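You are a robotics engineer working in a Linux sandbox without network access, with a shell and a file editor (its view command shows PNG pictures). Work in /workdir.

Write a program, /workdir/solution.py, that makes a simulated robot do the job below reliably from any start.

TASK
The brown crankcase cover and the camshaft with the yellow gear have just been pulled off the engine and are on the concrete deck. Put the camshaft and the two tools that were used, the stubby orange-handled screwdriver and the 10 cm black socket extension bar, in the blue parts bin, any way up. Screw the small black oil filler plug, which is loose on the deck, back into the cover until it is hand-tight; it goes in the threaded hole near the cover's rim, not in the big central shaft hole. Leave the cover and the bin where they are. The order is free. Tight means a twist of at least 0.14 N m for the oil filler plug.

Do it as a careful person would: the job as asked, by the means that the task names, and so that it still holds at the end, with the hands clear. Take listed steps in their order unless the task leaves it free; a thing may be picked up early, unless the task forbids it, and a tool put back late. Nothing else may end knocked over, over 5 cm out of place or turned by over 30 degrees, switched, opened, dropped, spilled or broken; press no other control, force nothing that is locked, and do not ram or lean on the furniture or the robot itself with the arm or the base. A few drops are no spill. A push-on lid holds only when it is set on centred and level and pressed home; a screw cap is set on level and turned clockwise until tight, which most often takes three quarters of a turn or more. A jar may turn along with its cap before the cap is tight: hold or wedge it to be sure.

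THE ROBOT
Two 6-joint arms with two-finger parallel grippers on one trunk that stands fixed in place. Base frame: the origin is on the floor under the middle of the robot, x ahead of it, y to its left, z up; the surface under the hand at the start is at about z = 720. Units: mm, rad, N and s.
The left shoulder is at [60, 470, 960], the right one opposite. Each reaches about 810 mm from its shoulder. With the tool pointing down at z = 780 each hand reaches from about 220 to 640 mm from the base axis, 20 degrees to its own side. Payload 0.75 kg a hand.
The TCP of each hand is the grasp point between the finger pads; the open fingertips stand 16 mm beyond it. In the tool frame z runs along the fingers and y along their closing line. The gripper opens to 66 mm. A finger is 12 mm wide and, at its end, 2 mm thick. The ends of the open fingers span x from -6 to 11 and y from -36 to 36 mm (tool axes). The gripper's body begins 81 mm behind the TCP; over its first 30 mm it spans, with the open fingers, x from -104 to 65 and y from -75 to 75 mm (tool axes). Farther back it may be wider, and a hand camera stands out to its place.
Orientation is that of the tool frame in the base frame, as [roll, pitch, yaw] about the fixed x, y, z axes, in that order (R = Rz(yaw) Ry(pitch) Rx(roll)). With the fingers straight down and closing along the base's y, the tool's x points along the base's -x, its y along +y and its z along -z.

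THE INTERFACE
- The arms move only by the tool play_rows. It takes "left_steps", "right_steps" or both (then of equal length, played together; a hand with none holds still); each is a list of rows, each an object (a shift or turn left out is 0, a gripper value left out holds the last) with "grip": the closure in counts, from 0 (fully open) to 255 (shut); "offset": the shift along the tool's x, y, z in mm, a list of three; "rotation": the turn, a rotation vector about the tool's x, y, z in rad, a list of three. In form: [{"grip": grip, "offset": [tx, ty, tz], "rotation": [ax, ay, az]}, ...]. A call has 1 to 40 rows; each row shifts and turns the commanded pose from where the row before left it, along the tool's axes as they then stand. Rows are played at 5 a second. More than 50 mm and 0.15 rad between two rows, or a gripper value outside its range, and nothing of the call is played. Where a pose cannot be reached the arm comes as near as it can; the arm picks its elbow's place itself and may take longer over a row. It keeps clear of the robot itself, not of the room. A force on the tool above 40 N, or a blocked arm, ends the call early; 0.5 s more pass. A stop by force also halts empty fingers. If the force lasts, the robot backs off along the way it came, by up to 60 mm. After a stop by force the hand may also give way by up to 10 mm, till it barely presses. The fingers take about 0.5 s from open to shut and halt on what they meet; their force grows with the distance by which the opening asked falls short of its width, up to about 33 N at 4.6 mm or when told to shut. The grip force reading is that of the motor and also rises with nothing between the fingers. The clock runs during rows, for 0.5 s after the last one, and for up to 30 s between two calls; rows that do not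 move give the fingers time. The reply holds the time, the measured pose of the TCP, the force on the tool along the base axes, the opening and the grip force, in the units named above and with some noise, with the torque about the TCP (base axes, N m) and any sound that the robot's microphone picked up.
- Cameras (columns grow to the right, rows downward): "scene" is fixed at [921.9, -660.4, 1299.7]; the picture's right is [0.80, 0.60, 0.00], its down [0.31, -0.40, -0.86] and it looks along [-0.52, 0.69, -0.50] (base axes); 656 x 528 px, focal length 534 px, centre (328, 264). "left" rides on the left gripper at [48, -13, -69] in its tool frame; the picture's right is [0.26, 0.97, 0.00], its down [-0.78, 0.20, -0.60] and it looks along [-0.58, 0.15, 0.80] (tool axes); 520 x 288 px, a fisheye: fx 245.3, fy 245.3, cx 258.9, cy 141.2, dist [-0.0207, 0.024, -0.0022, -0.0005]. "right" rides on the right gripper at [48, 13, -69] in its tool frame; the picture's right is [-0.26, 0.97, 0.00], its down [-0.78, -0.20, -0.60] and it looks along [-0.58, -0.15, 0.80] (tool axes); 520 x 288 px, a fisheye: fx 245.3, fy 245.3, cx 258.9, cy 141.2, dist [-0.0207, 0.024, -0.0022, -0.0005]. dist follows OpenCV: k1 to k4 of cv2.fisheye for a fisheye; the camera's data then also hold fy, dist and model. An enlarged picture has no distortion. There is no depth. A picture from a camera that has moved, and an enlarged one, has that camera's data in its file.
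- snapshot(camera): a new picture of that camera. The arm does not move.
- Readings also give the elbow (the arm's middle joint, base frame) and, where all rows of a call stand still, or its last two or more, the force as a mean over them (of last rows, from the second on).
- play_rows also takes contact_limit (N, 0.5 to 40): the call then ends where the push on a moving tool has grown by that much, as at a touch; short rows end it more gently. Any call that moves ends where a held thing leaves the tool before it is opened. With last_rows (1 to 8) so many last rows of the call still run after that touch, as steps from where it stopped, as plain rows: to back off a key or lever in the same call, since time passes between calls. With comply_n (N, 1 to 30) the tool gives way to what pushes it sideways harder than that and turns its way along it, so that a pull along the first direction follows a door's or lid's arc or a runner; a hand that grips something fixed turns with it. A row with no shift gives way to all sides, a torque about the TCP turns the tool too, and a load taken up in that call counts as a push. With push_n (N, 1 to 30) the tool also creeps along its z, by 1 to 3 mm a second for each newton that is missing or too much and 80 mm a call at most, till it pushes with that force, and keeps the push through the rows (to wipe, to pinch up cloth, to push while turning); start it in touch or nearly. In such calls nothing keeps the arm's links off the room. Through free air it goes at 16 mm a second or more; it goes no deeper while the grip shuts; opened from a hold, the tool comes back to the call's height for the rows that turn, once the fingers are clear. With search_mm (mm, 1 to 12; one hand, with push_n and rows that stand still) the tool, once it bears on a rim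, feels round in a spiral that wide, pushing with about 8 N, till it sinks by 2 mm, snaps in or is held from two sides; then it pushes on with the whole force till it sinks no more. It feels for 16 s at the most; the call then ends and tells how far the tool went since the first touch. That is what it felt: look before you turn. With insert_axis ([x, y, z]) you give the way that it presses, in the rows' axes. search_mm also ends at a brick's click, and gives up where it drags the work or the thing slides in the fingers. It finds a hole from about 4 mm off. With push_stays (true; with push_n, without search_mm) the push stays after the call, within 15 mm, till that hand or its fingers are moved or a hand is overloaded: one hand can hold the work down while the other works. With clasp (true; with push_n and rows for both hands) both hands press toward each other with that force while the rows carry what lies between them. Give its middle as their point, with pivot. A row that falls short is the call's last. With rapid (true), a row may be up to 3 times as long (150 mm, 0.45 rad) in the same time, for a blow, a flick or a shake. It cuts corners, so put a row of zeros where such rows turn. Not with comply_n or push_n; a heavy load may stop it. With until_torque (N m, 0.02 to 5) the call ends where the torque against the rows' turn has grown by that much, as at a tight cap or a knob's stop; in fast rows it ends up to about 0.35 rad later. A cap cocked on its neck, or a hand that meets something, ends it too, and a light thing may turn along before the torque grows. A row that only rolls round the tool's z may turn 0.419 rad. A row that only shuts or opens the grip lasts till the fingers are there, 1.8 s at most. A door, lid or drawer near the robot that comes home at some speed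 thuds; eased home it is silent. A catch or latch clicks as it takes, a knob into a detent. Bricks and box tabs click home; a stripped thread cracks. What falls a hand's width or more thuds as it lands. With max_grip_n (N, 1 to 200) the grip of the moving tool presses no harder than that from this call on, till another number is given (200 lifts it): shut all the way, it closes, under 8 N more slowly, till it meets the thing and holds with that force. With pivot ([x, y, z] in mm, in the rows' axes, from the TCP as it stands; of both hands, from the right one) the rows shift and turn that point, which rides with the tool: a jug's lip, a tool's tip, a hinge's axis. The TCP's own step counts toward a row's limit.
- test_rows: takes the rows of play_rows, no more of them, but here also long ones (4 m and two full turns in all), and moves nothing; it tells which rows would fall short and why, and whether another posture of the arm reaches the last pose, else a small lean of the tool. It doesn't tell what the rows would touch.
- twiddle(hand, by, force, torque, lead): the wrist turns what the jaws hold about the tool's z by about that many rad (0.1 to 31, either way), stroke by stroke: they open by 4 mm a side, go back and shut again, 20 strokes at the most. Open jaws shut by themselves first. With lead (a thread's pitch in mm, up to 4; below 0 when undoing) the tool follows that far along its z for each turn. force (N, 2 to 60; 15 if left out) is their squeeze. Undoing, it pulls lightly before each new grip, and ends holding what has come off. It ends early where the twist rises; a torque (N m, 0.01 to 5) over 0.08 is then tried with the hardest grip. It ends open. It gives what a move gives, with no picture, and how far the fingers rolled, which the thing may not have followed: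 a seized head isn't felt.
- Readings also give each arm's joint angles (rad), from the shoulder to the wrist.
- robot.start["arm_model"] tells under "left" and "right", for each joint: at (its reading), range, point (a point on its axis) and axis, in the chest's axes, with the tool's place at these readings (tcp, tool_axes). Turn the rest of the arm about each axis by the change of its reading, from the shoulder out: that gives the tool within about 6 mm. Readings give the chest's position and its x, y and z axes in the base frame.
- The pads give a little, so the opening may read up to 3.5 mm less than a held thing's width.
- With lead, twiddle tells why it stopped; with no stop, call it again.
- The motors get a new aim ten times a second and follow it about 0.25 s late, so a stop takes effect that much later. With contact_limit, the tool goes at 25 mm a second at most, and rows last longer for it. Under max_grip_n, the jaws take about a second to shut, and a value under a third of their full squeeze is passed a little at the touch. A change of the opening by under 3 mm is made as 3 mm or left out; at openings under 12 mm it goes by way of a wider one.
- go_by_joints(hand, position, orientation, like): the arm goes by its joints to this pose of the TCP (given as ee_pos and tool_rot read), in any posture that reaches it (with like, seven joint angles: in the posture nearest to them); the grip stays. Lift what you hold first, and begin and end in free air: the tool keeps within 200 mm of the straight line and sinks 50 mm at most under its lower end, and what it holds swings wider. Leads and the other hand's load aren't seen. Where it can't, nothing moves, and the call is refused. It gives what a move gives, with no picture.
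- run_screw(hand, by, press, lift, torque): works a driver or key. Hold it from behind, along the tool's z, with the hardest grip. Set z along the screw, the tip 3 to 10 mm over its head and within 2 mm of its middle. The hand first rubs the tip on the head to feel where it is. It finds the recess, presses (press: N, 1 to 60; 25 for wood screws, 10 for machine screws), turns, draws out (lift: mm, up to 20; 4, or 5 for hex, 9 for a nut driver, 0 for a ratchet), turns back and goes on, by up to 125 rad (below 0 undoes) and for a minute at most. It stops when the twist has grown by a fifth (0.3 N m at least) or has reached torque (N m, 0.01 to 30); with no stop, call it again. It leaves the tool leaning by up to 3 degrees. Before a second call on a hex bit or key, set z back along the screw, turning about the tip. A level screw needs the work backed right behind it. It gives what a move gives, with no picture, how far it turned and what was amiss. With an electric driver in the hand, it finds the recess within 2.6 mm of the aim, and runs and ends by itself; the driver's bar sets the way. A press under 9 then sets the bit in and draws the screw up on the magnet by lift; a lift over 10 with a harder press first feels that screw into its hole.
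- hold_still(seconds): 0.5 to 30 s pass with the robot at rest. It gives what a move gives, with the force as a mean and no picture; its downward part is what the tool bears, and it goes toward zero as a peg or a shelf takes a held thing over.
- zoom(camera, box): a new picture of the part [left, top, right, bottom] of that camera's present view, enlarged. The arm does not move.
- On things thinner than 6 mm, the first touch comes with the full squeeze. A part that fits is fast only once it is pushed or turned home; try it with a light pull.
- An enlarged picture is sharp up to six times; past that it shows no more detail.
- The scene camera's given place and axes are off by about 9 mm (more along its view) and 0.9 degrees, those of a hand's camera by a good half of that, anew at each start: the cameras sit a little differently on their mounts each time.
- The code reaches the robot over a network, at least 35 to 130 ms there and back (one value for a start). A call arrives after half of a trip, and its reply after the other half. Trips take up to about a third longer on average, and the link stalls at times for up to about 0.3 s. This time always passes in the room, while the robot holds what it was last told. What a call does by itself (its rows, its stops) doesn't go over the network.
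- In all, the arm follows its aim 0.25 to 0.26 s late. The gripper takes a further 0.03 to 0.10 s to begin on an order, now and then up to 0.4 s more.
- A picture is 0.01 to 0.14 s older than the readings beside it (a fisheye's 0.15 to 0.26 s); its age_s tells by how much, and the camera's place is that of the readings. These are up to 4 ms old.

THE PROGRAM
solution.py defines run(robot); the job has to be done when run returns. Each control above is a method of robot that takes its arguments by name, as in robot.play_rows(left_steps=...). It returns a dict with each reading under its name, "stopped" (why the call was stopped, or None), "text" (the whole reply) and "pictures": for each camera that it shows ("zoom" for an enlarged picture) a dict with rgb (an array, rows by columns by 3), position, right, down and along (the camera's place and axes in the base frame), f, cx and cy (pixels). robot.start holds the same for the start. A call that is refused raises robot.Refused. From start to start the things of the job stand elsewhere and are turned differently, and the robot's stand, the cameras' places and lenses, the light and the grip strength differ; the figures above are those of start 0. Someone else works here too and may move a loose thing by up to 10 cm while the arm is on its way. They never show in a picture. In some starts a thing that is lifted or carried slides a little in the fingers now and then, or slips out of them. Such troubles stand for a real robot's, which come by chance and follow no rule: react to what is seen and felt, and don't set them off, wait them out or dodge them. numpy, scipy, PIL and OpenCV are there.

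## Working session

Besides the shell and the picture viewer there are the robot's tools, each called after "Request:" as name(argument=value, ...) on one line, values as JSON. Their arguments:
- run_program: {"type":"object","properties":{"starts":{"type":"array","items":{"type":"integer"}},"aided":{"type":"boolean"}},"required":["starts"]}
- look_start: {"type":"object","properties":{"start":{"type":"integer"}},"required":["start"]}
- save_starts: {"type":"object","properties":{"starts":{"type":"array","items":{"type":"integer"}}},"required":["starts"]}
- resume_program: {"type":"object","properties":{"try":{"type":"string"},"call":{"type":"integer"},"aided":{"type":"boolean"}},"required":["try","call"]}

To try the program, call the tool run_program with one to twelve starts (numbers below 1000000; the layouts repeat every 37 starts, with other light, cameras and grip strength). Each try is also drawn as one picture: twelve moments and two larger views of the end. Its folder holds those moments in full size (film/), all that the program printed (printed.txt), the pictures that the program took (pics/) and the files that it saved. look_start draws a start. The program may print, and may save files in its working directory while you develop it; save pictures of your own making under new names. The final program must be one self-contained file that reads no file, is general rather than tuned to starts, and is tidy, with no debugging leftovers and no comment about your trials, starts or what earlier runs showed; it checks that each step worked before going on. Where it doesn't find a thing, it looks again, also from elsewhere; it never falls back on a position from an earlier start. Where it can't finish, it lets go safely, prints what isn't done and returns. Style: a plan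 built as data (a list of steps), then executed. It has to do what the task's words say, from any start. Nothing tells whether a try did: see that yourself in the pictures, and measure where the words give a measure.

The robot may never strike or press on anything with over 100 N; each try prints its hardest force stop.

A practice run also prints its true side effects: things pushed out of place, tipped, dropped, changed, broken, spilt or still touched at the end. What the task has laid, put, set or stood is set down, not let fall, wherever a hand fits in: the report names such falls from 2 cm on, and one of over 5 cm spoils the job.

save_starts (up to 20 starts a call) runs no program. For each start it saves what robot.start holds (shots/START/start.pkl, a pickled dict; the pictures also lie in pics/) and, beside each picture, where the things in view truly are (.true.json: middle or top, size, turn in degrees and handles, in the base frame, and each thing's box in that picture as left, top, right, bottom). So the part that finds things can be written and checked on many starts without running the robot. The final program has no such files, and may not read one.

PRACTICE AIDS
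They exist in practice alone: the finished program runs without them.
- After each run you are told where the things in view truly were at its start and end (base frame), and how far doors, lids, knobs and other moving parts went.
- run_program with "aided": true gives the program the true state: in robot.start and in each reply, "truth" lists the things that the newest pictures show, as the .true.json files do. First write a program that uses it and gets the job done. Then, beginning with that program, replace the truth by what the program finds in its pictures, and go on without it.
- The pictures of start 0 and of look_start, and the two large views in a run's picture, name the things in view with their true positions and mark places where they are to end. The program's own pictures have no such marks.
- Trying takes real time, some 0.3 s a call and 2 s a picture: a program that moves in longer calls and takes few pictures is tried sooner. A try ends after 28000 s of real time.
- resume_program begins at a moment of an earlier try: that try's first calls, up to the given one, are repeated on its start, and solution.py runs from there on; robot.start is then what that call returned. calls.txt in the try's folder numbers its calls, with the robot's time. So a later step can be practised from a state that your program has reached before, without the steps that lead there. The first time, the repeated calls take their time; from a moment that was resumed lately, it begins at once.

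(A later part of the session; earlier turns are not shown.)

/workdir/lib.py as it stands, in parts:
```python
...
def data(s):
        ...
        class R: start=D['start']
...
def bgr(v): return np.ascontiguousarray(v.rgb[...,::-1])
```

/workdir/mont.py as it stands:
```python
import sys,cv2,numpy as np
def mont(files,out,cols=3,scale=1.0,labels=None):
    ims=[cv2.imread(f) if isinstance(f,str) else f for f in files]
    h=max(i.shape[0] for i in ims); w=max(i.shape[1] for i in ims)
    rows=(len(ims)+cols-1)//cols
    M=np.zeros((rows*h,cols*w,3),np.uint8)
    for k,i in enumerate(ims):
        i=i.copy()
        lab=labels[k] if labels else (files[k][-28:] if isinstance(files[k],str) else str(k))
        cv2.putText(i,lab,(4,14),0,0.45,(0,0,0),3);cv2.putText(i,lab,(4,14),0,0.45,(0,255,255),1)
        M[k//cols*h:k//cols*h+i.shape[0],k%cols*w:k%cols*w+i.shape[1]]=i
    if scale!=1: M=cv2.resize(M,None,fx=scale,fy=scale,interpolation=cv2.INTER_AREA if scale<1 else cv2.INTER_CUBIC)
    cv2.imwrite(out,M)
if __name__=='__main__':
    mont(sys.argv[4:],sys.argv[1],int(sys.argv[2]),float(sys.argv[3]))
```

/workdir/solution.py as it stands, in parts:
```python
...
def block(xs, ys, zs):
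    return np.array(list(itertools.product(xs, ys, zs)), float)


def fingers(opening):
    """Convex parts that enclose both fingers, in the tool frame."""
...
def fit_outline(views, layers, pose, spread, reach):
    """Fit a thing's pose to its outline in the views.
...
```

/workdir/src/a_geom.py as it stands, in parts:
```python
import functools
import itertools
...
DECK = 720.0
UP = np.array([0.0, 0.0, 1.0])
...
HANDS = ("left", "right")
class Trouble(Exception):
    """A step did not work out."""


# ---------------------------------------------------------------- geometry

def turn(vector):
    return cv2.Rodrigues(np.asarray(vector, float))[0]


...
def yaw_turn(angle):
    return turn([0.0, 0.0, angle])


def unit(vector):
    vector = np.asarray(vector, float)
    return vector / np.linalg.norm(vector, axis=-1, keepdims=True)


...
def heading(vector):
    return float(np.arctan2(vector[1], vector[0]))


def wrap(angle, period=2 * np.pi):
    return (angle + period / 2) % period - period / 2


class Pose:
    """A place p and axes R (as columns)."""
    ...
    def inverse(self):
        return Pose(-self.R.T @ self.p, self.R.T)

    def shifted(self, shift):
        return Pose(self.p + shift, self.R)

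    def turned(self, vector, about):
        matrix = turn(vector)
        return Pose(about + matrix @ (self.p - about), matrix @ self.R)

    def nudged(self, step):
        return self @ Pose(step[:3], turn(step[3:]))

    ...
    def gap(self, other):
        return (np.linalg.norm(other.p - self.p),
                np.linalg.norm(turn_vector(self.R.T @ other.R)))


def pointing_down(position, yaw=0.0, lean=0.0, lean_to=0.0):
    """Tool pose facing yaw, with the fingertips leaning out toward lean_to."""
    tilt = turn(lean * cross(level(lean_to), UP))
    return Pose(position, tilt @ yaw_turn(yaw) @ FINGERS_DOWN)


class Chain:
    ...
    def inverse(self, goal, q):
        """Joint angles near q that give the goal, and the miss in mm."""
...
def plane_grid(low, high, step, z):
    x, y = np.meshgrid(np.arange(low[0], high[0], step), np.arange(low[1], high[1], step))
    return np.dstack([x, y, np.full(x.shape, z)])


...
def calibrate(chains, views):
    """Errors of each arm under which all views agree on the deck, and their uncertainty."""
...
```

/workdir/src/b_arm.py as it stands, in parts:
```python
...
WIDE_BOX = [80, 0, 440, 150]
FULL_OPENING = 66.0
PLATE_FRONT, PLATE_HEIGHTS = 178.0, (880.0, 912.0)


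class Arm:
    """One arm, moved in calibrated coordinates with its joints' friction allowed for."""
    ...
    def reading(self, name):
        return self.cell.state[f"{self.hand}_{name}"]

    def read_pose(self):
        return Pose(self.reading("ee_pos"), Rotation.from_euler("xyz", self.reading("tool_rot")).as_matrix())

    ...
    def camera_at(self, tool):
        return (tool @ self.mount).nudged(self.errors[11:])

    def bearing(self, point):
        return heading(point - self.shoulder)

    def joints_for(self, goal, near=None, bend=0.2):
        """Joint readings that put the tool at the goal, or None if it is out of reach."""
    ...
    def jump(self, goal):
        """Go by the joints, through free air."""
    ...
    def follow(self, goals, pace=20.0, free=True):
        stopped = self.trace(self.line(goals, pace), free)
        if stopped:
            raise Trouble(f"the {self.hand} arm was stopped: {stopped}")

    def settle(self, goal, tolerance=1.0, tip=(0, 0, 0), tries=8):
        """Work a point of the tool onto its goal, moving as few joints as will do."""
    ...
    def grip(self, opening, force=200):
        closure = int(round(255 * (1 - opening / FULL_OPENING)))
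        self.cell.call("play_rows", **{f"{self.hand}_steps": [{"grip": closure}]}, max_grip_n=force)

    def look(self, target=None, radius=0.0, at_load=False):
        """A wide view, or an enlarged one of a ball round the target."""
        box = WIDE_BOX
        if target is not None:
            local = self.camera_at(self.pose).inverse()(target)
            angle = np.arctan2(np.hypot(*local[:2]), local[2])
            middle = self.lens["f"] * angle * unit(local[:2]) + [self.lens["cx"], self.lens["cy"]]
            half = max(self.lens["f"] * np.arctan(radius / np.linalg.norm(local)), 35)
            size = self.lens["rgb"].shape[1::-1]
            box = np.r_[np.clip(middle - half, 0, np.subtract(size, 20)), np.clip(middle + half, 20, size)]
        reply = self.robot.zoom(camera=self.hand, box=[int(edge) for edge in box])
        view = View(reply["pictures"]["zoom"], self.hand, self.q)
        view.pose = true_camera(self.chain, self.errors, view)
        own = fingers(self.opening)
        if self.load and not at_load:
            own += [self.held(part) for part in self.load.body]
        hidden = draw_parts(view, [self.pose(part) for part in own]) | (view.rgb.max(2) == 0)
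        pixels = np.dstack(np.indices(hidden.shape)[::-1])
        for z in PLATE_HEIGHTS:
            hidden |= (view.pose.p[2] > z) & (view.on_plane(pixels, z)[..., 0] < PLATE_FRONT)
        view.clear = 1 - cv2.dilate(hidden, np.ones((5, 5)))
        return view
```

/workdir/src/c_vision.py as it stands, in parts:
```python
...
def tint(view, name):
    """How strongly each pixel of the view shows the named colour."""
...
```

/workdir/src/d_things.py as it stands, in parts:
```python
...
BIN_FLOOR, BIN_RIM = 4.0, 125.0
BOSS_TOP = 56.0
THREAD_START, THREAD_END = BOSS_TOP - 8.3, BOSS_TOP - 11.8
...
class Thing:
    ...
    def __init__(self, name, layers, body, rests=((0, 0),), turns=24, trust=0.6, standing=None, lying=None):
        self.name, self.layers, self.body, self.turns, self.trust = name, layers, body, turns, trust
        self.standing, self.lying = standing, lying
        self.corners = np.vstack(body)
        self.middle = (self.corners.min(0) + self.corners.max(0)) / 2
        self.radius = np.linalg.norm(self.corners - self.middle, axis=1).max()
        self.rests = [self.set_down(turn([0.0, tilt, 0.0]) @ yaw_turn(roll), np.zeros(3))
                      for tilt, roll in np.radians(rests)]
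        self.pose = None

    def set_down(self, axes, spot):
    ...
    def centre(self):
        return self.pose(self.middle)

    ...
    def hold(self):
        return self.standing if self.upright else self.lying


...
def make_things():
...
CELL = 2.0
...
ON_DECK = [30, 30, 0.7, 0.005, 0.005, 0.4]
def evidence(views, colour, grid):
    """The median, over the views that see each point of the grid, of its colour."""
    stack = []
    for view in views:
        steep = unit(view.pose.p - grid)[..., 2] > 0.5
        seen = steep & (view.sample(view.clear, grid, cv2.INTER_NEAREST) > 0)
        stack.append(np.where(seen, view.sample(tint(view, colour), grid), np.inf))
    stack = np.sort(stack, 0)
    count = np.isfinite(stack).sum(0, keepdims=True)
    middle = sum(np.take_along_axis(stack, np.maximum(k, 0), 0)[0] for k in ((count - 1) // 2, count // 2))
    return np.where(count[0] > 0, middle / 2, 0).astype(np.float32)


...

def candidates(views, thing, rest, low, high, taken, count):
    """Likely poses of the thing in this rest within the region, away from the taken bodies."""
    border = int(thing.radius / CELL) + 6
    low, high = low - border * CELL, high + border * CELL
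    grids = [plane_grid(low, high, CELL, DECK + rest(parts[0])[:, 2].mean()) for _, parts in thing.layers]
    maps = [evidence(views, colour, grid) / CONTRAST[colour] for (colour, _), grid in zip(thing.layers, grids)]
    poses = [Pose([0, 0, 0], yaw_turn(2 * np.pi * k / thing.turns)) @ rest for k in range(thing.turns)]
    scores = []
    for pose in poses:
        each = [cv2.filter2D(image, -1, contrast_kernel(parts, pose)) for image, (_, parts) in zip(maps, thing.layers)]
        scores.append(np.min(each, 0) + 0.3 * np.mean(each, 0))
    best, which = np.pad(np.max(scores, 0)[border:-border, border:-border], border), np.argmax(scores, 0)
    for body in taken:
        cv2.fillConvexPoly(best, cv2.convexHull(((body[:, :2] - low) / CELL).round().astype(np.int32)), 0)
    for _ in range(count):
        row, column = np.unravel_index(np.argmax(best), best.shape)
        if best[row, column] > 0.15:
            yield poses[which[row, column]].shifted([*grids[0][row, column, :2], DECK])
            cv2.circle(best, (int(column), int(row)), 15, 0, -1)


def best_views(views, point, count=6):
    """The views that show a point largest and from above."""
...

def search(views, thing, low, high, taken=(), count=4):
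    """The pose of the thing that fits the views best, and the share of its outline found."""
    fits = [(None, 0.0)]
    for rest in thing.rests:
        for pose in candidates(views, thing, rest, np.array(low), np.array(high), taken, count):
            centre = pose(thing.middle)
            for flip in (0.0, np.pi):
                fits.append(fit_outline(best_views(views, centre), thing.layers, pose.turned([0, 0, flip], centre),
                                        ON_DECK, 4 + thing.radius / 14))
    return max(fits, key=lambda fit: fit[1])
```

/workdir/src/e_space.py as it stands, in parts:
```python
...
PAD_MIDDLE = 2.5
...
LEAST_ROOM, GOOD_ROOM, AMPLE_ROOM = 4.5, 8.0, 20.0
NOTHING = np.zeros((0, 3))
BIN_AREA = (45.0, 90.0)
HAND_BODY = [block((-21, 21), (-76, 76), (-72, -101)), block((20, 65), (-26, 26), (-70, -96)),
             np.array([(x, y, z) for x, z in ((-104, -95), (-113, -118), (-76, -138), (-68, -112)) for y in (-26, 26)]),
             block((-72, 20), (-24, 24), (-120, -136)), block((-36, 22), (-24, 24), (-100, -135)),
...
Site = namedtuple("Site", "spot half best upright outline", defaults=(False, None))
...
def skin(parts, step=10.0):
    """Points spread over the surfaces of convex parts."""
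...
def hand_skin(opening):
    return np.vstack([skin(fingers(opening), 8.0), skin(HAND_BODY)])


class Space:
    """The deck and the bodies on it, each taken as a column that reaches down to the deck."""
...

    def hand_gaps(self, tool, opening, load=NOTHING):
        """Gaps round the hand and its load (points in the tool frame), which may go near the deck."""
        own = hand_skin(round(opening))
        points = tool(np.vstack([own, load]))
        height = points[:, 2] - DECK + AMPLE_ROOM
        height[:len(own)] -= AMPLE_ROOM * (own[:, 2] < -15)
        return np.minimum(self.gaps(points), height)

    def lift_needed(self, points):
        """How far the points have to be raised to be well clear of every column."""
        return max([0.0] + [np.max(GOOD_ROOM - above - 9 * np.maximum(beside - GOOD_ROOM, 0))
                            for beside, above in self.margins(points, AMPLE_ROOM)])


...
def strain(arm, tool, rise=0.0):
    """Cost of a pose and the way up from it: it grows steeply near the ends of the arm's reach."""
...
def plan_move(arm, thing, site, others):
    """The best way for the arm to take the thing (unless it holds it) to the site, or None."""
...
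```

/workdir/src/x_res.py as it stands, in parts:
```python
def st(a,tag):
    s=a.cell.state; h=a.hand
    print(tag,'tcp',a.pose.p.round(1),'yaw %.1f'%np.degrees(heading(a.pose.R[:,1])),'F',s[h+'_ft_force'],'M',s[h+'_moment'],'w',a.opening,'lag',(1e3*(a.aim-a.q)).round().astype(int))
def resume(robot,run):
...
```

View /workdir/v/m.png

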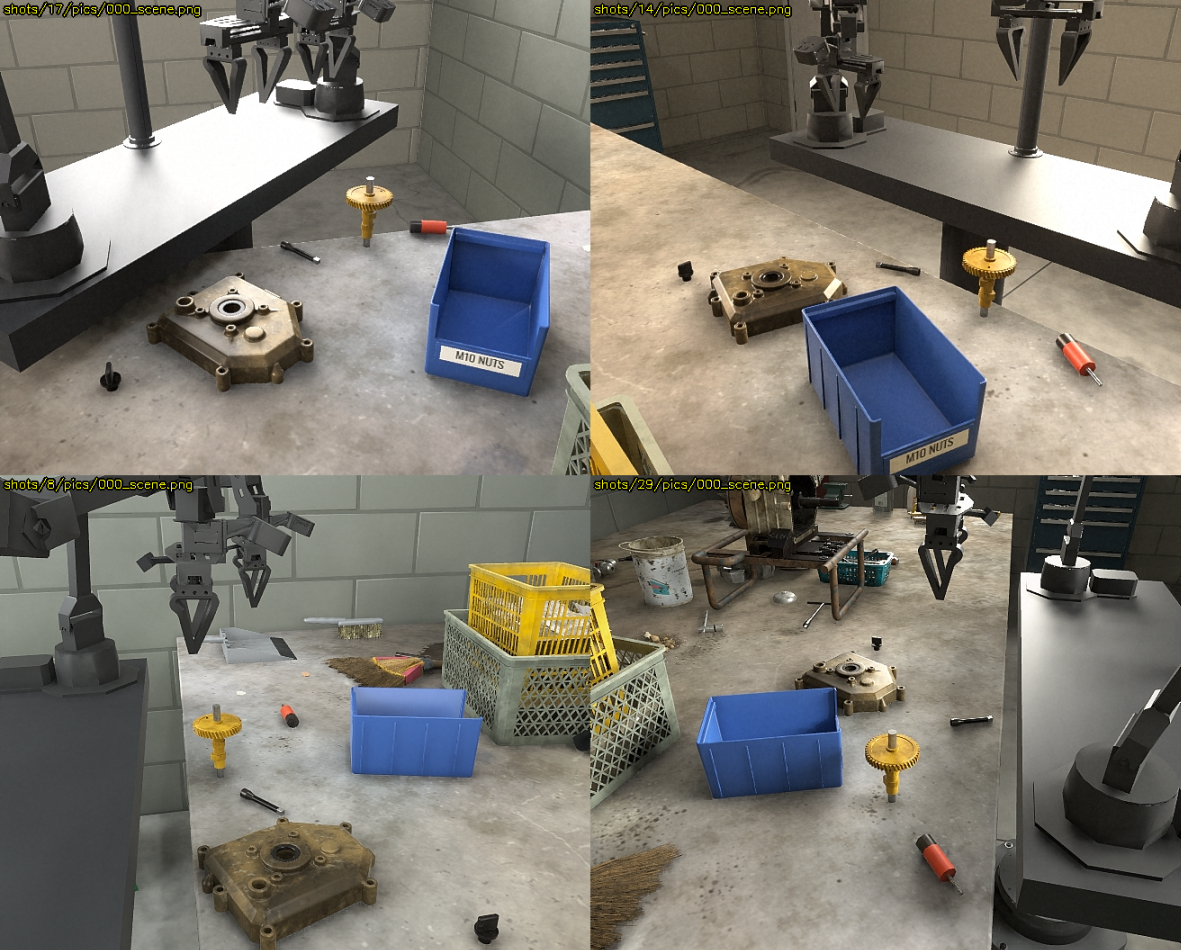

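```bash
cd /workdir && sed -i 's/ | (view.rgb.max(2) == 0)//' src/b_arm.py && python3 - <<'EOF'
s=open('src/d_things.py').read()
s=s.replace("def candidates(views, thing, rest, low, high, taken, count):","def candidates(views, thing, rest, low, high, taken, count):")
s=s.replace('''def search(views, thing, low, high, taken=(), count=4):
    """The pose of the thing that fits the views best, and the share of its outline found."""
    fits = [(None, 0.0)]
    for rest in thing.rests:
        for pose in candidates(views, thing, rest, np.array(low), np.array(high), taken, count):''','''def search(views, thing, low, high, taken=(), ground=0.0):
    """The pose of the thing that fits the views best, and the share of its outline found."""
    fits = [(None, 0.0)]
    for rest in thing.rests:
        for pose in candidates(views, thing, rest.shifted(ground * UP), np.array(low), np.array(high), taken, 4):''')
s=s.replace("        self.pose = None\n","        self.pose, self.binned = None, False\n")
open('src/d_things.py','w').write(s)
s=open('src/e_space.py').read()
s=s.replace("BIN_AREA = (45.0, 90.0)\n","BIN_AREA = (45.0, 90.0)\nPLATE = block((-200, PLATE_FRONT), (-600, 600), PLATE_HEIGHTS)\n")
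open('src/e_space.py','w').write(s)
EOF
cat > src/f_cell.py <<'EOF'


# ---------------------------------------------------------------- the work cell

# Left-hand poses (the right hand mirrors them): x, y, z, yaw, lean, way of the lean.
SURVEY = [(330, 260, 1030, 0, 10, 180), (300, 420, 1000, 80, 8, 0), (430, 400, 970, 35, 14, 90),
          (540, 300, 1000, -10, 18, 0), (500, 190, 990, -60, 12, -90), (400, 190, 960, -110, 12, 120),
          (420, 200, 1010, -20, 15, 150), (320, 220, 980, -150, 10, -30), (350, 380, 1040, -70, 10, -150)]
PARKED = (300, 430, 1010, 0, 0, 0)
REGION = np.array([(120, -620), (900, 680)])
IN_HAND = [4, 1, 4, 0.03, 0.15, 0.03]


def mirrored(arm, x, y, z, yaw, lean, lean_to):
    return pointing_down([x, arm.side * y, z], *np.radians([arm.side * yaw, lean, arm.side * lean_to]))


class Cell:
    """Both arms and what is known of the things."""

    def __init__(self, robot):
        self.robot, self.state = robot, robot.start
        self.arms = [Arm(self, hand) for hand in HANDS]
        self.things = make_things()
        self.deck = None

    def call(self, name, **arguments):
        self.state = getattr(self.robot, name)(**arguments)
        return self.state["stopped"]

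    def rest(self):
        self.call("hold_still", seconds=0.5)

    def bodies(self, *left_out):
        left_out += tuple(arm.load for arm in self.arms)
        return [PLATE] + [thing.pose(part) for thing in self.things.values()
                          if thing.pose and thing not in left_out for part in thing.body]

    def room(self, arm, tools):
        """The narrowest gap round the hand and its load in each of the poses."""
        space = Space(self.bodies())
        load = arm.held(skin(arm.load.body)) if arm.load else NOTHING
        return np.array([space.hand_gaps(tool, arm.opening, load, 0.0).min() for tool in tools])

    def travel(self, arm, goal):
        """Take the hand to the goal by its joints, as high over the things as is needed."""
        start, end = arm.q, arm.joints_for(goal)
        if end is None:
            raise Trouble(f"the {arm.hand} arm cannot reach {goal.p.round()}")
        routes = []
        for first, last in itertools.product((0.0, 0.15, 0.3, 0.5), repeat=2):
            corners = [start, start - first * np.eye(6)[1], end - last * np.eye(6)[1], end]
            path = np.vstack([np.linspace(a, b, int(np.abs((b - a) / JOINT_PACE).max()) + 2)[1:]
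                              for a, b in zip(corners, corners[1:]) if (a != b).any()] or [end])
            if (path[:, 1] > arm.chain.limits[1, 0] + 0.07).all():
                gaps = self.room(arm, map(arm.tool_at, [start, *path]))
                routes.append((min(gaps.min(), 15) - first - last, path))
                if gaps.min() >= min(gaps[0], gaps[-1], 15) - 0.5:
                    break
        stopped = arm.trace(max(routes, key=lambda route: route[0])[1])
        if stopped:
            raise Trouble(f"the {arm.hand} arm was stopped: {stopped}")

    def park(self, arm):
        goal = mirrored(arm, *PARKED)
        if arm.pose.gap(goal)[0] > 30:
            self.travel(arm, goal)

    def make_way(self, arm):
        for other in self.arms:
            if other is not arm:
                self.park(other)

    def sweep(self, poses):
        """Wide views of the deck from the empty hands."""
        views, arms = [], [arm for arm in self.arms if not arm.load]
        for pose in poses:
            for arm in arms:
                if arm.pose.p[2] > DECK + 220:
                    arm.jump(mirrored(arm, *pose))
                else:
                    self.travel(arm, mirrored(arm, *pose))
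            self.rest()
            views += [arm.look() for arm in arms]
        return views

    def viewpoints(self, arm, point, distance, count):
        """Poses that show the point from above and from different sides, past the fingers."""
        out, options = arm.bearing(point), []
        for yaw, lean, aside, back in itertools.product(np.radians(range(-150, 151, 30)), np.radians(range(0, 60, 8)),
                                                        (-45, -20, 15), (0, 40, 80)):
            tool = pointing_down(point, out + yaw, lean, out).nudged([-aside, 0, -distance - back, 0, 0, 0])
            ray = unit(arm.camera_at(tool).p - point)
            cost = strain(arm, tool) + 40 * (1 - ray[2]) + 0.06 * back + 0.5 * abs(yaw) + 0.03 * aside
            options.append((cost, ray, tool))
        chosen = []
        while options and len(chosen) < count:
            options.sort(key=lambda option: -option[0] - sum(12 * np.exp(-np.sum((option[1] - ray) ** 2) / 0.12)
                                                             for ray, _ in chosen))
            cost, ray, tool = options.pop()
            if cost > 150:
                break
            if arm.joints_for(tool) is not None and self.room(arm, [tool])[0] > 15:
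                chosen.append((ray, tool))
        return [tool for _, tool in chosen]

    def views_of(self, arm, point, radius, distance, count):
        views = []
        for tool in self.viewpoints(arm, point, distance, count):
            self.travel(arm, tool)
            self.rest()
            views.append(arm.look(point, radius))
        return views

    def recognise(self, thing, views, region=REGION, ground=0.0):
        """Search the views for the thing, and keep its pose if it is there."""
        taken = [other.pose(other.corners) for other in self.things.values()
                 if other.pose and other is not thing and not ground and other.name in ("cover", "bin")]
        pose, share = search(views, thing, *region, taken, ground)
        trace("recognise", thing.name, round(share, 2), pose and pose(thing.middle))
        if share >= thing.trust:
            thing.pose = pose
        return share >= thing.trust

    def confirm(self, thing, views):
        """Refine the thing's pose in the views; tells whether it is still where it was."""
        pose, share = fit_outline(views, thing.layers, thing.pose, ON_DECK, 5)
        shift, angle = thing.pose.gap(pose)
        trace("confirm", thing.name, round(share, 2), round(shift, 1), round(angle, 2))
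        if share < thing.trust or shift > 8:
            return False
        thing.pose = pose
        return True

    def find(self, thing, arm):
        """Look for a thing that is not where it was: nearby at first, then everywhere."""
        spot = np.r_[thing.centre[:2], DECK]
        span = 170 + thing.radius
        views = self.views_of(arm, spot, span, 190, 3)
        if not (views and self.recognise(thing, views, [spot[:2] - 190, spot[:2] + 190])
                or self.recognise(thing, views + self.sweep(SURVEY))):
            raise Trouble(f"the {thing.name} was not found")

    def check_load(self, arm):
        """Measure how the load sits in the fingers; tells how far it has slid, or raises if it is gone."""
        thing, share = arm.load, 0.0
        self.rest()
        if arm.opening > thing.hold.width - 4.5:
            view = arm.look(arm.pose(arm.held(thing.middle)), thing.radius + 15, at_load=True)
            held, share = fit_held(view, thing, arm.pose, arm.held)
            slid = np.linalg.norm(held(thing.corners) - arm.held(thing.corners), axis=1).max()
            trace("held", thing.name, round(share, 2), "slid", round(slid, 1), "w", arm.opening, held.p)
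            if share < 0.45:
                return 0.0
            thing.pose, arm.held = thing.pose @ arm.held.inverse() @ held, held
            return slid
        thing.pose = thing.pose.shifted((arm.pose.p - thing.centre) * (1, 1, 0))
        arm.load = None
        raise Lost(f"the {thing.name} is not in the hand")


def fit_held(view, thing, tool, held):
    """The pose in the tool frame of a thing that may have slid and swung between the pads."""
    local = copy.copy(view)
    local.pose = tool.inverse() @ view.pose
    layers = [(colour, [held(part) for part in parts]) for colour, parts in thing.layers]
    fits = []
    for swing in (0.0, -0.25, 0.25, -0.5, 0.5):
        fits.append(fit_outline([local], layers, Pose([0, 0, 0], turn([0, swing, 0])), IN_HAND, 6))
        if fits[-1][1] > 0.8:
            break
    slip, share = max(fits, key=lambda fit: fit[1])
    return slip @ held, share
EOF
cat > src/g_steps.py <<'EOF'


# ---------------------------------------------------------------- steps

def survey(cell):
    """Calibrate both arms on the deck's texture and find all things."""
    views = cell.sweep(SURVEY)
    errors, _ = calibrate({arm.hand: arm.chain for arm in cell.arms}, views)
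    for arm in cell.arms:
        arm.errors = errors[arm.hand]
    for thing in cell.things.values():
        if not cell.recognise(thing, views):
            views += cell.sweep([(x + 60, y + 30, z - 20, yaw + 25, 22, 20) for x, y, z, yaw, *_ in SURVEY[:5]])
            cell.recognise(thing, views)
    feet = [thing.pose(thing.corners) for thing in cell.things.values() if thing.pose]
    feet = np.vstack([corners[corners[:, 2] < DECK + 10, :2] for corners in feet])
    cell.deck = ConvexHull(feet).equations + (0, 0, 25)


def bin_site(cell, thing):
    best = (0, 45) if thing.upright else (0, -45)
    return Site(cell.things["bin"].pose.shifted(BIN_FLOOR * UP), BIN_AREA, best)


def hole_site(cell, thing):
    return Site(cell.things["cover"].pose.shifted(THREAD_START * UP), (0, 0), (0, 0), True)


def best_move(cell, thing, site, arms):
    near = [arm for arm in arms
            if max(np.linalg.norm((point - arm.shoulder)[:2]) for point in (thing.centre, site.spot.p)) < 790]
    moves = [plan_move(arm, thing, site, cell.bodies(thing)) for arm in near]
    return min(filter(None, moves), key=lambda move: move.cost, default=None)


def hover_for(cell, arm, grasp):
    """A pose short of the grasp, with room round it, from which the camera sees the thing."""
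    options = [grasp.shifted(up * UP - back * grasp.R[:, 2])
               for up, back in ((25, 45), (50, 45), (60, 20), (85, 45), (120, 45))]
    options = [pose for pose in options if arm.joints_for(pose) is not None]
    if not options:
        raise Trouble(f"the {arm.hand} arm cannot get above {grasp.p.round()}")
    return options[np.argmax(np.minimum(cell.room(arm, options), 15))]


def pick(cell, thing, move):
    """Look at the thing from close by, take it and see that it is held."""
    arm, held, width = move.arm, move.grasp.inverse() @ thing.pose, thing.hold.width
    cell.make_way(arm)
    arm.grip(max(width + 18, 40))
    cell.travel(arm, hover_for(cell, arm, move.grasp))
    cell.rest()
    before = thing.pose
    if not cell.confirm(thing, [arm.look(thing.centre, thing.radius + 20)]):
        raise Lost(f"the {thing.name} is not where it was")
    swing = 0.0 if thing.upright and thing.hold.spin else wrap(heading(thing.pose.R[:, 1]) - heading(before.R[:, 1]))
    spot, now = (pose(held.inverse().p * (0, 0, 1)) for pose in (before, thing.pose))
    grasp = move.grasp.turned([0, 0, swing], spot).shifted(now - spot)
    arm.grip(width + 18)
    arm.follow([grasp.shifted(32 * UP), grasp.shifted(20 * UP)])
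    arm.settle(grasp.shifted(20 * UP), 2.5, tries=3)
    arm.follow([grasp], pace=6)
    arm.settle(grasp, 1.5, tries=4)
    trace("at grasp", arm.pose.p - grasp.p, "lean", np.degrees(np.arccos(-grasp.R[2, 2])))
    arm.grip(0)
    held = arm.pose.inverse() @ thing.pose
    arm.load, arm.held = thing, held.shifted([0, -held(arm_station(held))[1], 0])
    arm.follow([grasp.shifted(30 * UP)], pace=8)
    cell.check_load(arm)


def arm_station(held):
    """The point of a held thing's axis that is nearest to the pads."""
    return held.inverse()([PAD_MIDDLE, 0, 8]) * (0, 0, 1)


def set_down(cell, arm, place, rise):
    """Lower the load to its place, let go and draw the hand up."""
    thing = arm.load
    arm.follow([place.shifted(15 * UP)], pace=15)
    arm.settle(place.shifted(15 * UP), 2.5, tries=3)
    arm.follow([place.shifted(-1.0 * UP)], pace=4, free=False)
    trace("at place", arm.pose.p - place.p, "lean", np.degrees(np.arccos(-place.R[2, 2])))
    thing.pose, arm.load = arm.pose @ arm.held, None
    arm.grip(arm.opening + 13)
    cell.rest()
    arm.follow([place.shifted(25 * UP)], pace=8, free=False)
    arm.follow([place.shifted(rise * UP)])


def carry_over(cell, arm, site_for, holder, rise):
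    """Bring the load over its site, making sure of the load and of what it goes into."""
    thing = arm.load
    for _ in range(5):
        if holder:
            target = holder.centre if holder.name == "bin" else holder.pose(BOSS_TOP * UP)
            if not cell.confirm(holder, cell.views_of(arm, target, holder.radius + 15, 170, 1)):
                cell.find(holder, arm)
        move = best_move(cell, thing, site_for(cell, thing), [arm])
        if move is None:
            raise Trouble(f"no way to set the {thing.name} down")
        cell.travel(arm, move.place.shifted(rise * UP))
        landing = move.place @ arm.held
        if cell.check_load(arm) < 4:
            low = (move.place @ arm.held)(thing.corners)[:, 2].min() - landing(thing.corners)[:, 2].min()
            return move.place.shifted(-low * UP)
    raise Trouble(f"the {thing.name} keeps sliding in the fingers")


def put_in_bin(cell, name):
    thing, tub = cell.things[name], cell.things["bin"]
    move = best_move(cell, thing, bin_site(cell, thing), cell.arms)
    if move is None:
        raise Trouble(f"no way to take the {name} to the bin")
    arm = move.arm
    pick(cell, thing, move)
    set_down(cell, arm, carry_over(cell, arm, bin_site, tub, BIN_RIM + 15), BIN_RIM + 15)
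    views = cell.views_of(arm, tub.pose(BIN_FLOOR * UP), 130, 170, 2)
    if not thing.upright:
        thing.pose = thing.set_down(yaw_turn(heading(thing.pose.R[:, 2])) @ thing.rests[-1].R, np.r_[thing.centre[:2], DECK + BIN_FLOOR])
    cell.recognise(thing, views, [tub.pose.p[:2] - 130, tub.pose.p[:2] + 130], BIN_FLOOR)
EOF
python3 - <<'EOF'
s=open('/workdir/src/a_geom.py').read()
s=s.replace("import functools","import copy\nimport functools")
s=s.replace('''    """A step did not work out."""
''','''    """A step did not work out."""


class Lost(Trouble):
    """The thing in work is not where it was taken to be."""
''')
open('/workdir/src/a_geom.py','w').write(s)
s=open('/workdir/src/e_space.py').read()
a=s.index("    def hand_gaps"); b=s.index("    def lift_needed")
s=s[:a]+'''    def hand_gaps(self, tool, opening, load=NOTHING, landing=AMPLE_ROOM):
        """Gaps round the hand and its load (points in the tool frame).

        The fingertips and the load have landing added to their height over the deck.
        """
        own = hand_skin(round(opening))
        points = tool(np.vstack([own, load]))
        height = points[:, 2] - DECK + landing
        height[:len(own)] -= landing * (own[:, 2] < -15)
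        return np.minimum(self.gaps(points), height)

'''+s[b:]
open('/workdir/src/e_space.py','w').write(s)
s=open('/workdir/src/b_arm.py').read()
s=s.replace("FULL_OPENING = 66.0\n","FULL_OPENING = 66.0\nJOINT_PACE = np.array([0.045, 0.045, 0.06, 0.09, 0.09, 0.12])\n")
open('/workdir/src/b_arm.py','w').write(s)
EOF
cat > src/x_dbg.py <<'EOF'


import pickle, time as _t, traceback
np.set_printoptions(precision=1,suppress=True,linewidth=200)
CALLS=[0]; CELL_=[None]
def trace(*a): print('  [%d %.0fs]'%(CALLS[0],CELL_[0].state['time_s']),*a,flush=True)
_init=Cell.__init__
def _i(self,robot): _init(self,robot); CELL_[0]=self
Cell.__init__=_i
_call=Cell.call
def _c(self,name,**k):
    CALLS[0]+=1; r=_call(self,name,**k)
    if r: trace('STOPPED',name,r)
    tx=self.state['text']
    for l in tx.split('\n'):
        if 'sound' in l.lower() or 'heard' in l.lower() or 'short' in l.lower(): trace('TEXT',l[:200])
    return r
Cell.call=_c
_look=Arm.look
VIEWS=[]
def _l(self,*a,**k):
    CALLS[0]+=1; v=_look(self,*a,**k); VIEWS.append((CALLS[0],v)); return v
Arm.look=_l
def plain(v): return dict(clear=v.clear,rgb=v.rgb,hand=v.hand,q=v.q,p=v.pose.p,R=v.pose.R,f=v.f,centre=v.centre,rp=v.read_pose.p,rR=v.read_pose.R)
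def checkpoint(cell,tag):
    P=lambda p:p and (p.p,p.R)
    d=dict(start={k:v for k,v in cell.first.items()} if hasattr(cell,'first') else cell.robot.start,calls=CALLS[0],deck=cell.deck,
      arms=[dict(errors=a.errors,drift=a.drift,stickiness=a.stickiness,aim=a.aim,load=a.load and a.load.name,held=P(a.held)) for a in cell.arms],
      things={n:(P(t.pose),t.binned) for n,t in cell.things.items()})
    pickle.dump(d,open(f'cp_{tag}.pkl','wb')); trace('CHECKPOINT',tag)
def restore(robot,path):
    d=pickle.load(open(path,'rb')); now=robot.start
    class Rb: start=d['start']
    cell=Cell(Rb); cell.robot=robot; cell.state=now; cell.first=d['start']; cell.deck=d['deck']; CALLS[0]=d['calls']
    P=lambda p:p and Pose(*p)
    for n,(p,b) in d['things'].items(): cell.things[n].pose=P(p); cell.things[n].binned=b
    for a,x in zip(cell.arms,d['arms']):
        a.robot=robot; a.errors,a.drift,a.stickiness,a.aim=x['errors'],x['drift'],x['stickiness'],x['aim']; a.load=x['load'] and cell.things[x['load']]; a.held=P(x['held'])
    return cell
def dump_views(): pickle.dump({'views':[dict(plain(v),n=n) for n,v in VIEWS]},open('data.pkl','wb'))
def tr(cell,*names):
    for t in cell.state.get('truth',[]):
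        if t['name'] in names: print('    TRUE',{k:v for k,v in t.items() if k not in('size','box')})
EOF
cat > src/x_exp5.py <<'EOF'
def run(robot):
    cell=Cell(robot)
    try:
        survey(cell); checkpoint(cell,'survey')
        for n in ('bar','screwdriver','camshaft'):
            for k in range(3):
                try: put_in_bin(cell,n); break
                except Lost as e: trace('LOST',e); cell.find(cell.things[n],min(cell.arms,key=lambda a:np.linalg.norm(a.pose.p-cell.things[n].centre)))
            checkpoint(cell,n)
        for a in cell.arms: trace(a.hand,1e3*a.drift,a.stickiness); cell.park(a)
    except Exception: traceback.print_exc(file=__import__('sys').stdout)
    dump_views()
EOF
cat > b.sh <<'EOF'
#!/bin/bash
cd /workdir; cat src/[a-g]_*.py src/x_dbg.py src/$1.py > solution.py; python3 -c "import ast;ast.parse(open('solution.py').read())"
EOF
./b.sh x_exp5
```

```text
(no output)
```

Request:
run_program(starts=[1,14])

```text
start 1: the program ran to its end; ended at 89 s after 70 calls; force stops 0; side effects: none; picture: runs/011_start1/film.png
truly, at the start (base frame, mm): camshaft middle [260.0, 213.0, 793.0], turned -158.0 degrees; parts bin top [559.0, 164.0, 724.0], turned 67.0 degrees; stubby screwdriver middle [371.0, 215.0, 734.0], turned 97.0 degrees; parts bin middle [559.0, 164.0, 782.0], turned 67.0 degrees; extension bar middle [260.0, -9.0, 729.0], turned -66.0 degrees; crankcase cover middle [448.0, -145.0, 748.0], turned 178.0 degrees
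truly, at the end (base frame, mm): camshaft middle [260.0, 213.0, 793.0], turned -158.0 degrees; parts bin top [559.0, 164.0, 724.0], turned 67.0 degrees; stubby screwdriver middle [371.0, 215.0, 734.0], turned 97.0 degrees; parts bin middle [559.0, 164.0, 782.0], turned 67.0 degrees; extension bar middle [260.0, -9.0, 729.0], turned -66.0 degrees; crankcase cover middle [448.0, -145.0, 748.0], turned 178.0 degrees; oil filler plug middle [550.0, -290.0, 738.0], turned 0.0 degrees; cover bolt middle [761.0, -510.0, 916.0], turned 85.0 degrees; parts bag middle [876.0, 261.0, 813.0], turned -98.0 degrees; cover bolt middle [759.0, -533.0, 916.0], turned 93.0 degrees; cover bolt middle [760.0, -556.0, 916.0], turned 73.0 degrees; parts bag middle [949.0, 282.0, 949.0], turned -93.0 degrees; parts bag middle [892.0, 380.0, 814.0], turned -98.0 degrees; cover bolt middle [758.0, -577.0, 916.0], turned 100.0 degrees; parts bag middle [970.0, 304.0, 932.0], turned -89.0 degrees; parts box middle [970.0, 302.0, 893.0], turned -93.0 degrees
  [45 40s] recognise cover 0.9 [ 457.8 -149.5  749.6]
  [45 40s] recognise bin 0.31 [509.4 162.  783.4]
  [70 88s] recognise bin 0.27 [509.4 162.  783.3]
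  [70 88s] recognise camshaft 0.8 [258.3 212.1 794.9]
  [70 88s] recognise screwdriver 0.85 [368.5 214.2 732.5]
  [70 88s] recognise bar 0.76 [261.8 -10.9 726.6]
  [70 88s] recognise plug 0.99 [ 547.9 -290.4  738.8]
  [70 88s] CHECKPOINT survey
Traceback (most recent call last):
  File "solution.py", line 1298, in run
    try: put_in_bin(cell,n); break
         ~~~~~~~~~~^^^^^^^^
  File "solution.py", line 1239, in put_in_bin
    move = best_move(cell, thing, bin_site(cell, thing), cell.arms)
                                  ~~~~~~~~^^^^^^^^^^^^^
  File "solution.py", line 1149, in bin_site
    return Site(cell.things["bin"].pose.shifted(BIN_FLOOR * UP), BIN_AREA, best)
                ^^^^^^^^^^^^^^^^^^^^^^^^^^^^^^^
AttributeError: 'NoneType' object has no attribute 'shifted'

start 14: the program ran to its end; ended at 255 s after 140 calls; force stops 0; side effects: none; picture: runs/011_start14/film.png
truly, at the start (base frame, mm): camshaft middle [351.0, 253.0, 793.0], turned -14.0 degrees; parts bin top [646.0, 289.0, 724.0], turned 159.0 degrees; stubby screwdriver middle [370.0, 441.0, 734.0], turned 55.0 degrees; parts bin middle [646.0, 289.0, 782.0], turned 159.0 degrees; extension bar middle [340.0, 40.0, 729.0], turned -109.0 degrees; crankcase cover middle [567.0, -49.0, 748.0], turned 161.0 degrees; oil filler plug middle [650.0, -240.0, 738.0], turned 0.0 degrees
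truly, at the end (base frame, mm): camshaft middle [624.0, 259.0, 797.0], turned 4.0 degrees; parts bin top [646.0, 289.0, 724.0], turned 159.0 degrees; stubby screwdriver middle [671.0, 360.0, 737.0], turned 157.0 degrees; parts bin middle [646.0, 289.0, 782.0], turned 159.0 degrees; extension bar middle [664.0, 324.0, 733.0], turned 104.0 degrees; crankcase cover middle [567.0, -49.0, 748.0], turned 161.0 degrees; plaster flake middle [454.0, 659.0, 721.0], turned -40.0 degrees
  [45 38s] recognise cover 0.95 [571.4 -58.4 748.8]
  [45 38s] recognise bin 0.93 [641.9 288.  782.1]
  [45 38s] recognise camshaft 0.87 [345.4 251.5 792.1]
  [45 38s] recognise screwdriver 0.83 [365.6 440.4 733. ]
  [45 38s] recognise bar 0.95 [336.4  35.2 726.8]
  [45 38s] recognise plug 1.0 [ 644.5 -241.2  738.3]
  [45 38s] CHECKPOINT survey
  [50 78s] confirm bar 0.98 0.3 0.0
  [53 82s] at grasp [-0.1 -0.7  1.2] lean 6.769906335580647
  [57 85s] held bar 1.0 slid 1.9 w 9.2 [-3.4  0.2 12.4]
  [61 99s] confirm bin 0.87 1.2 0.01
  [64 104s] held bar 0.97 slid 2.5 w 9.2 [-4.5 -0.6 14.1]
  [66 108s] at place [-1.9  0.4 -3.6] lean 11.479790251164191
  [77 127s] recognise bar 1.0 [654.8 323.9 731.4]
  [77 127s] CHECKPOINT bar
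  [81 145s] confirm screwdriver 0.74 0.3 0.01
  [85 150s] at grasp [ 0.   0.2 -0.8] lean 11.606476525977804
  [89 153s] held screwdriver 0.73 slid 1.5 w 26.2 [-17.1  -0.8   8.4]
  [92 161s] confirm bin 0.94 0.3 0.0
  [95 166s] held screwdriver 0.69 slid 1.1 w 26.2 [-16.5  -1.6   8.3]
  [97 171s] at place [-2.2  1.2 -2.4] lean 20.554710660501996
  [108 190s] recognise screwdriver 0.82 [667.5 357.4 733.5]
  [108 190s] CHECKPOINT screwdriver
  [112 200s] confirm camshaft 0.73 2.5 0.04
  [115 204s] at grasp [ 0.8 -0.4  0. ] lean 24.913171814237725
  [119 207s] held camshaft 0.8 slid 2.8 w 13.0 [ 58.5  -1.5 124.9]
  [122 215s] confirm bin 0.92 0.8 0.0
  [125 223s] held camshaft 0.83 slid 1.1 w 13.0 [ 57.9  -0.7 125.3]
  [129 229s] at place [-2.5  0.7 -0.2] lean 24.445594008863146
  [139 249s] recognise camshaft 0.68 [619.8 257.6 798.2]
  [139 249s] CHECKPOINT camshaft
  [139 249s] left [-0.1  3.7 -6.9 -6.9  3.  -1.8] [1.1 1.1 1.1 0.7 0.5 1.1]
  [140 255s] right [ 1.9  0.4  0.8 -1.  -0.2  3.4] [0.7 1.  1.1 1.2 1.  1.4]
```

```bash
cd /workdir && export OMP_NUM_THREADS=1 OPENBLAS_NUM_THREADS=1 && cat > t11.py <<'EOF'
exec(open('lib.py').read())
D=data('011_start1'); V=D['views']; T=make_things(); b=T['bin']
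vs=best_views(V,np.array([559,164,780.]),6)
ims=[]
for v in vs:
    ims.append(bgr(v)); 
for v in vs: ims.append(cv2.cvtColor((255*tint(v,'blue')).astype(np.uint8),cv2.COLOR_GRAY2BGR))
mont(ims,'v/m.png',6,0.42)
v=vs[0]; m=tint(v,'blue')>0.5; print(np.median(v.rgb[~m],0),np.median(v.rgb[m],0))
EOF
python3 t11.py
```

```text
[131. 122. 111.] [38. 47. 80.]
```

View /workdir/v/m.png

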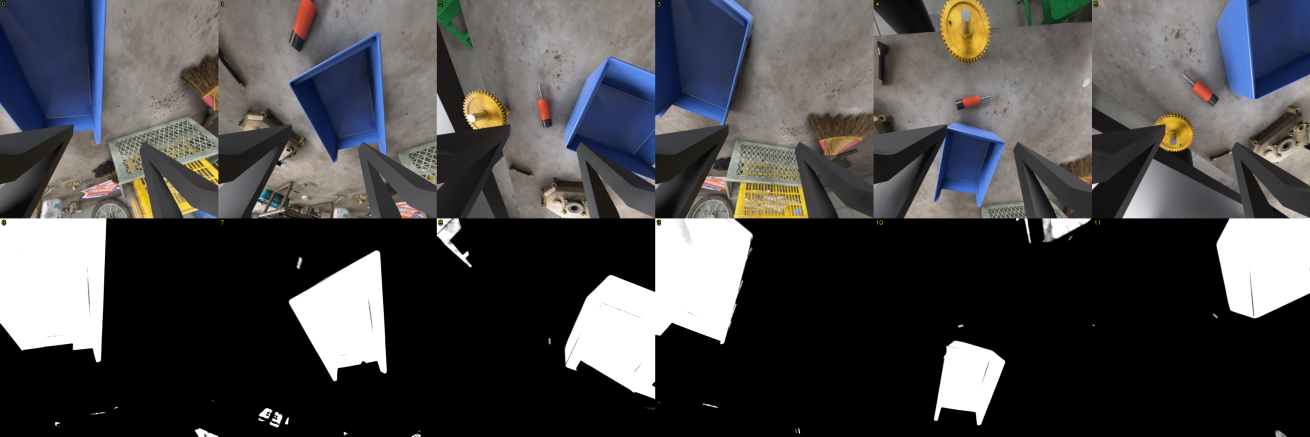

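```bash
cd /workdir && export OMP_NUM_THREADS=1 OPENBLAS_NUM_THREADS=1 && cat > t11.py <<'EOF'
exec(open('lib.py').read())
D=data('011_start1'); V=D['views'][:18]; T=make_things(); b=T['bin']
ims=[]
true=Pose([557,163,720],yaw_turn(np.radians(67)))
for z in (0,35,70,120):
    g=plane_grid((300,-100),(850,450),2,720+z); e=evidence(V,'blue',g); im=cv2.cvtColor((255*e).astype(np.uint8),cv2.COLOR_GRAY2BGR)
    c=((true(b.layers[0][1][0])[:,:2]-(300,-100))/2).astype(np.int32); cv2.polylines(im,[cv2.convexHull(c)],True,(0,0,255)); ims.append(im)
mont(ims,'v/m.png',4,1)
for p in candidates(V,b,b.rests[0],REGION[0],REGION[1],[],4): print(p.p,np.degrees(heading(p.R[:,0])))
for d in (0,10,20,30):
  for a in (0,.1,.2,.3):
    p,s=fit_outline(best_views(V,true(b.middle)),b.layers,true.shifted([d,0,0]).turned([0,0,a],true.p),ON_DECK,4+b.radius/14); print(d,a,p.p,round(s,2),end=' | ')
  print()
EOF
python3 t11.py
```

```text
[622. 128. 720.] -22.499999999999986
[508. 178. 720.] 157.5
[602. 182. 720.] 67.5
[570. 108. 720.] 67.5
0 0 [555.1 163.4 720.8] 0.83 | 0 0.1 [555.1 163.4 720.8] 0.83 | 0 0.2 [555.  163.3 720.8] 0.84 | 0 0.3 [554.9 163.  720.8] 0.84 | 
10 0 [555.1 163.4 720.8] 0.83 | 10 0.1 [555.1 163.4 720.8] 0.83 | 10 0.2 [555.1 163.4 720.8] 0.83 | 10 0.3 [554.9 163.  720.8] 0.84 | 
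20 0 [555.1 163.4 720.8] 0.83 | 20 0.1 [555.1 163.4 720.8] 0.83 | 20 0.2 [555.1 163.4 720.8] 0.83 | 20 0.3 [555.  163.  720.8] 0.85 | 
30 0 [555.1 163.4 720.8] 0.84 | 30 0.1 [555.1 163.4 720.8] 0.83 | 30 0.2 [555.1 163.4 720.8] 0.83 | 30 0.3 [555.  163.2 720.8] 0.84 | 
```

View /workdir/v/m.png

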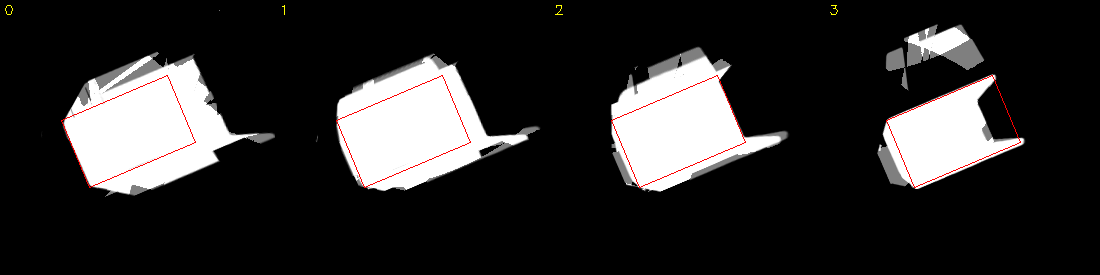

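```bash
cd /workdir && export OMP_NUM_THREADS=1 OPENBLAS_NUM_THREADS=1 && python3 - <<'EOF'
s=open('src/d_things.py').read()
s=s.replace('''    """The median, over the views that see each point of the grid, of its colour."""''','''    """The colour of each point of the grid: its median over the views, or for the tall bin its least."""''')
s=s.replace('''    middle = sum(np.take_along_axis(stack, np.maximum(k, 0), 0)[0] for k in ((count - 1) // 2, count // 2))
''','''    ranks = (0 * count,) * 2 if colour == "blue" else (np.maximum(count - 1, 0) // 2, count // 2)
    middle = sum(np.take_along_axis(stack, rank, 0)[0] for rank in ranks)
''')
s=s.replace('''    grids = [plane_grid(low, high, CELL, DECK + rest(parts[0])[:, 2].mean()) for _, parts in thing.layers]
''','''    heights = [rest(parts[0])[:, 2] for _, parts in thing.layers]
    grids = [plane_grid(low, high, CELL, DECK + max(z.mean(), z.max() - 15)) for z in heights]
''')
open('src/d_things.py','w').write(s)
EOF
python3 t11.py | head -4; grep -n "^" runs/011_start14/calls.txt | sed -n '44,50p;137,141p'; python3 mont.py v/m.png 6 0.42 $(ls runs/011_start14/pics/*.png | tail -19 | head -18)
```

```text
[556. 158. 720.] 67.5
[506. 150. 720.] 157.5
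[520. 184. 720.] 157.5
[602. 136. 720.] 142.5
44:44 38.4 s zoom
45:45 38.5 s zoom
46:46 71.4 s play_rows
47:47 72.4 s play_rows
48:48 76.6 s play_rows
49:49 77.7 s hold_still
50:50 77.7 s zoom
137:137 247.5 s play_rows
138:138 248.6 s hold_still
139:139 248.6 s zoom
140:140 254.9 s play_rows
```

View /workdir/v/m.png

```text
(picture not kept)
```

```bash
cd /workdir && cat >> src/g_steps.py <<'EOF'


def locate_hole(cell, arm):
    """Find the filler hole exactly, from close by."""
    cover = cell.things["cover"]
    for _ in range(2):
        mouth = cover.pose(BOSS_TOP * UP)
        if not cell.confirm(cover, cell.views_of(arm, mouth, 150, 130, 1)):
            cell.find(cover, arm)
        views = cell.views_of(arm, cover.pose(BOSS_TOP * UP), 35, 75, 3)
        pose, share = fit_outline(views, cover.layers[:1], cover.pose, [5, 5, 1, 1e-4, 1e-4, 1e-4], 3)
        trace("hole", round(share, 2), pose.p - cover.pose.p)
        if share > 0.6:
            cover.pose = pose
            return
    raise Trouble("the filler hole was not seen")


def insert_plug(cell):
    plug, cover = cell.things["plug"], cell.things["cover"]
    move = best_move(cell, plug, hole_site(cell, plug), cell.arms)
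    if move is None:
        raise Trouble("no way to take the plug to its hole")
    arm = move.arm
    pick(cell, plug, move)
    locate_hole(cell, arm)
    place = carry_over(cell, arm, hole_site, None, 30)
    place = place.shifted((cover.pose.p - place(arm.held.p)) * (1, 1, 0))
    above = place.shifted((BOSS_TOP - THREAD_START + 4) * UP)
    arm.follow([above], pace=6)
    ok = arm.settle(above, 0.9, arm.held.p)
    trace("above", ok, arm.pose(arm.held.p) - above(arm.held.p), "lean", np.degrees(np.arccos(-place.R[2, 2])))
    arm.follow([place.shifted(-3 * UP)], pace=2, free=False)
    trace("in", arm.pose(arm.held.p) - place(arm.held.p), arm.reading("ft_force"))
    return arm
EOF
cat > src/x_exp6.py <<'EOF'
def run(robot):
    cell=Cell(robot)
    try:
        survey(cell); checkpoint(cell,'survey')
        arm=insert_plug(cell); tr(cell,'oil filler plug'); cell.check_load(arm); tr(cell,'oil filler plug','crankcase cover'); checkpoint(cell,'in')
    except Exception: traceback.print_exc(file=__import__('sys').stdout)
    dump_views()
EOF
./b.sh x_exp6
```

```text
(no output)
```

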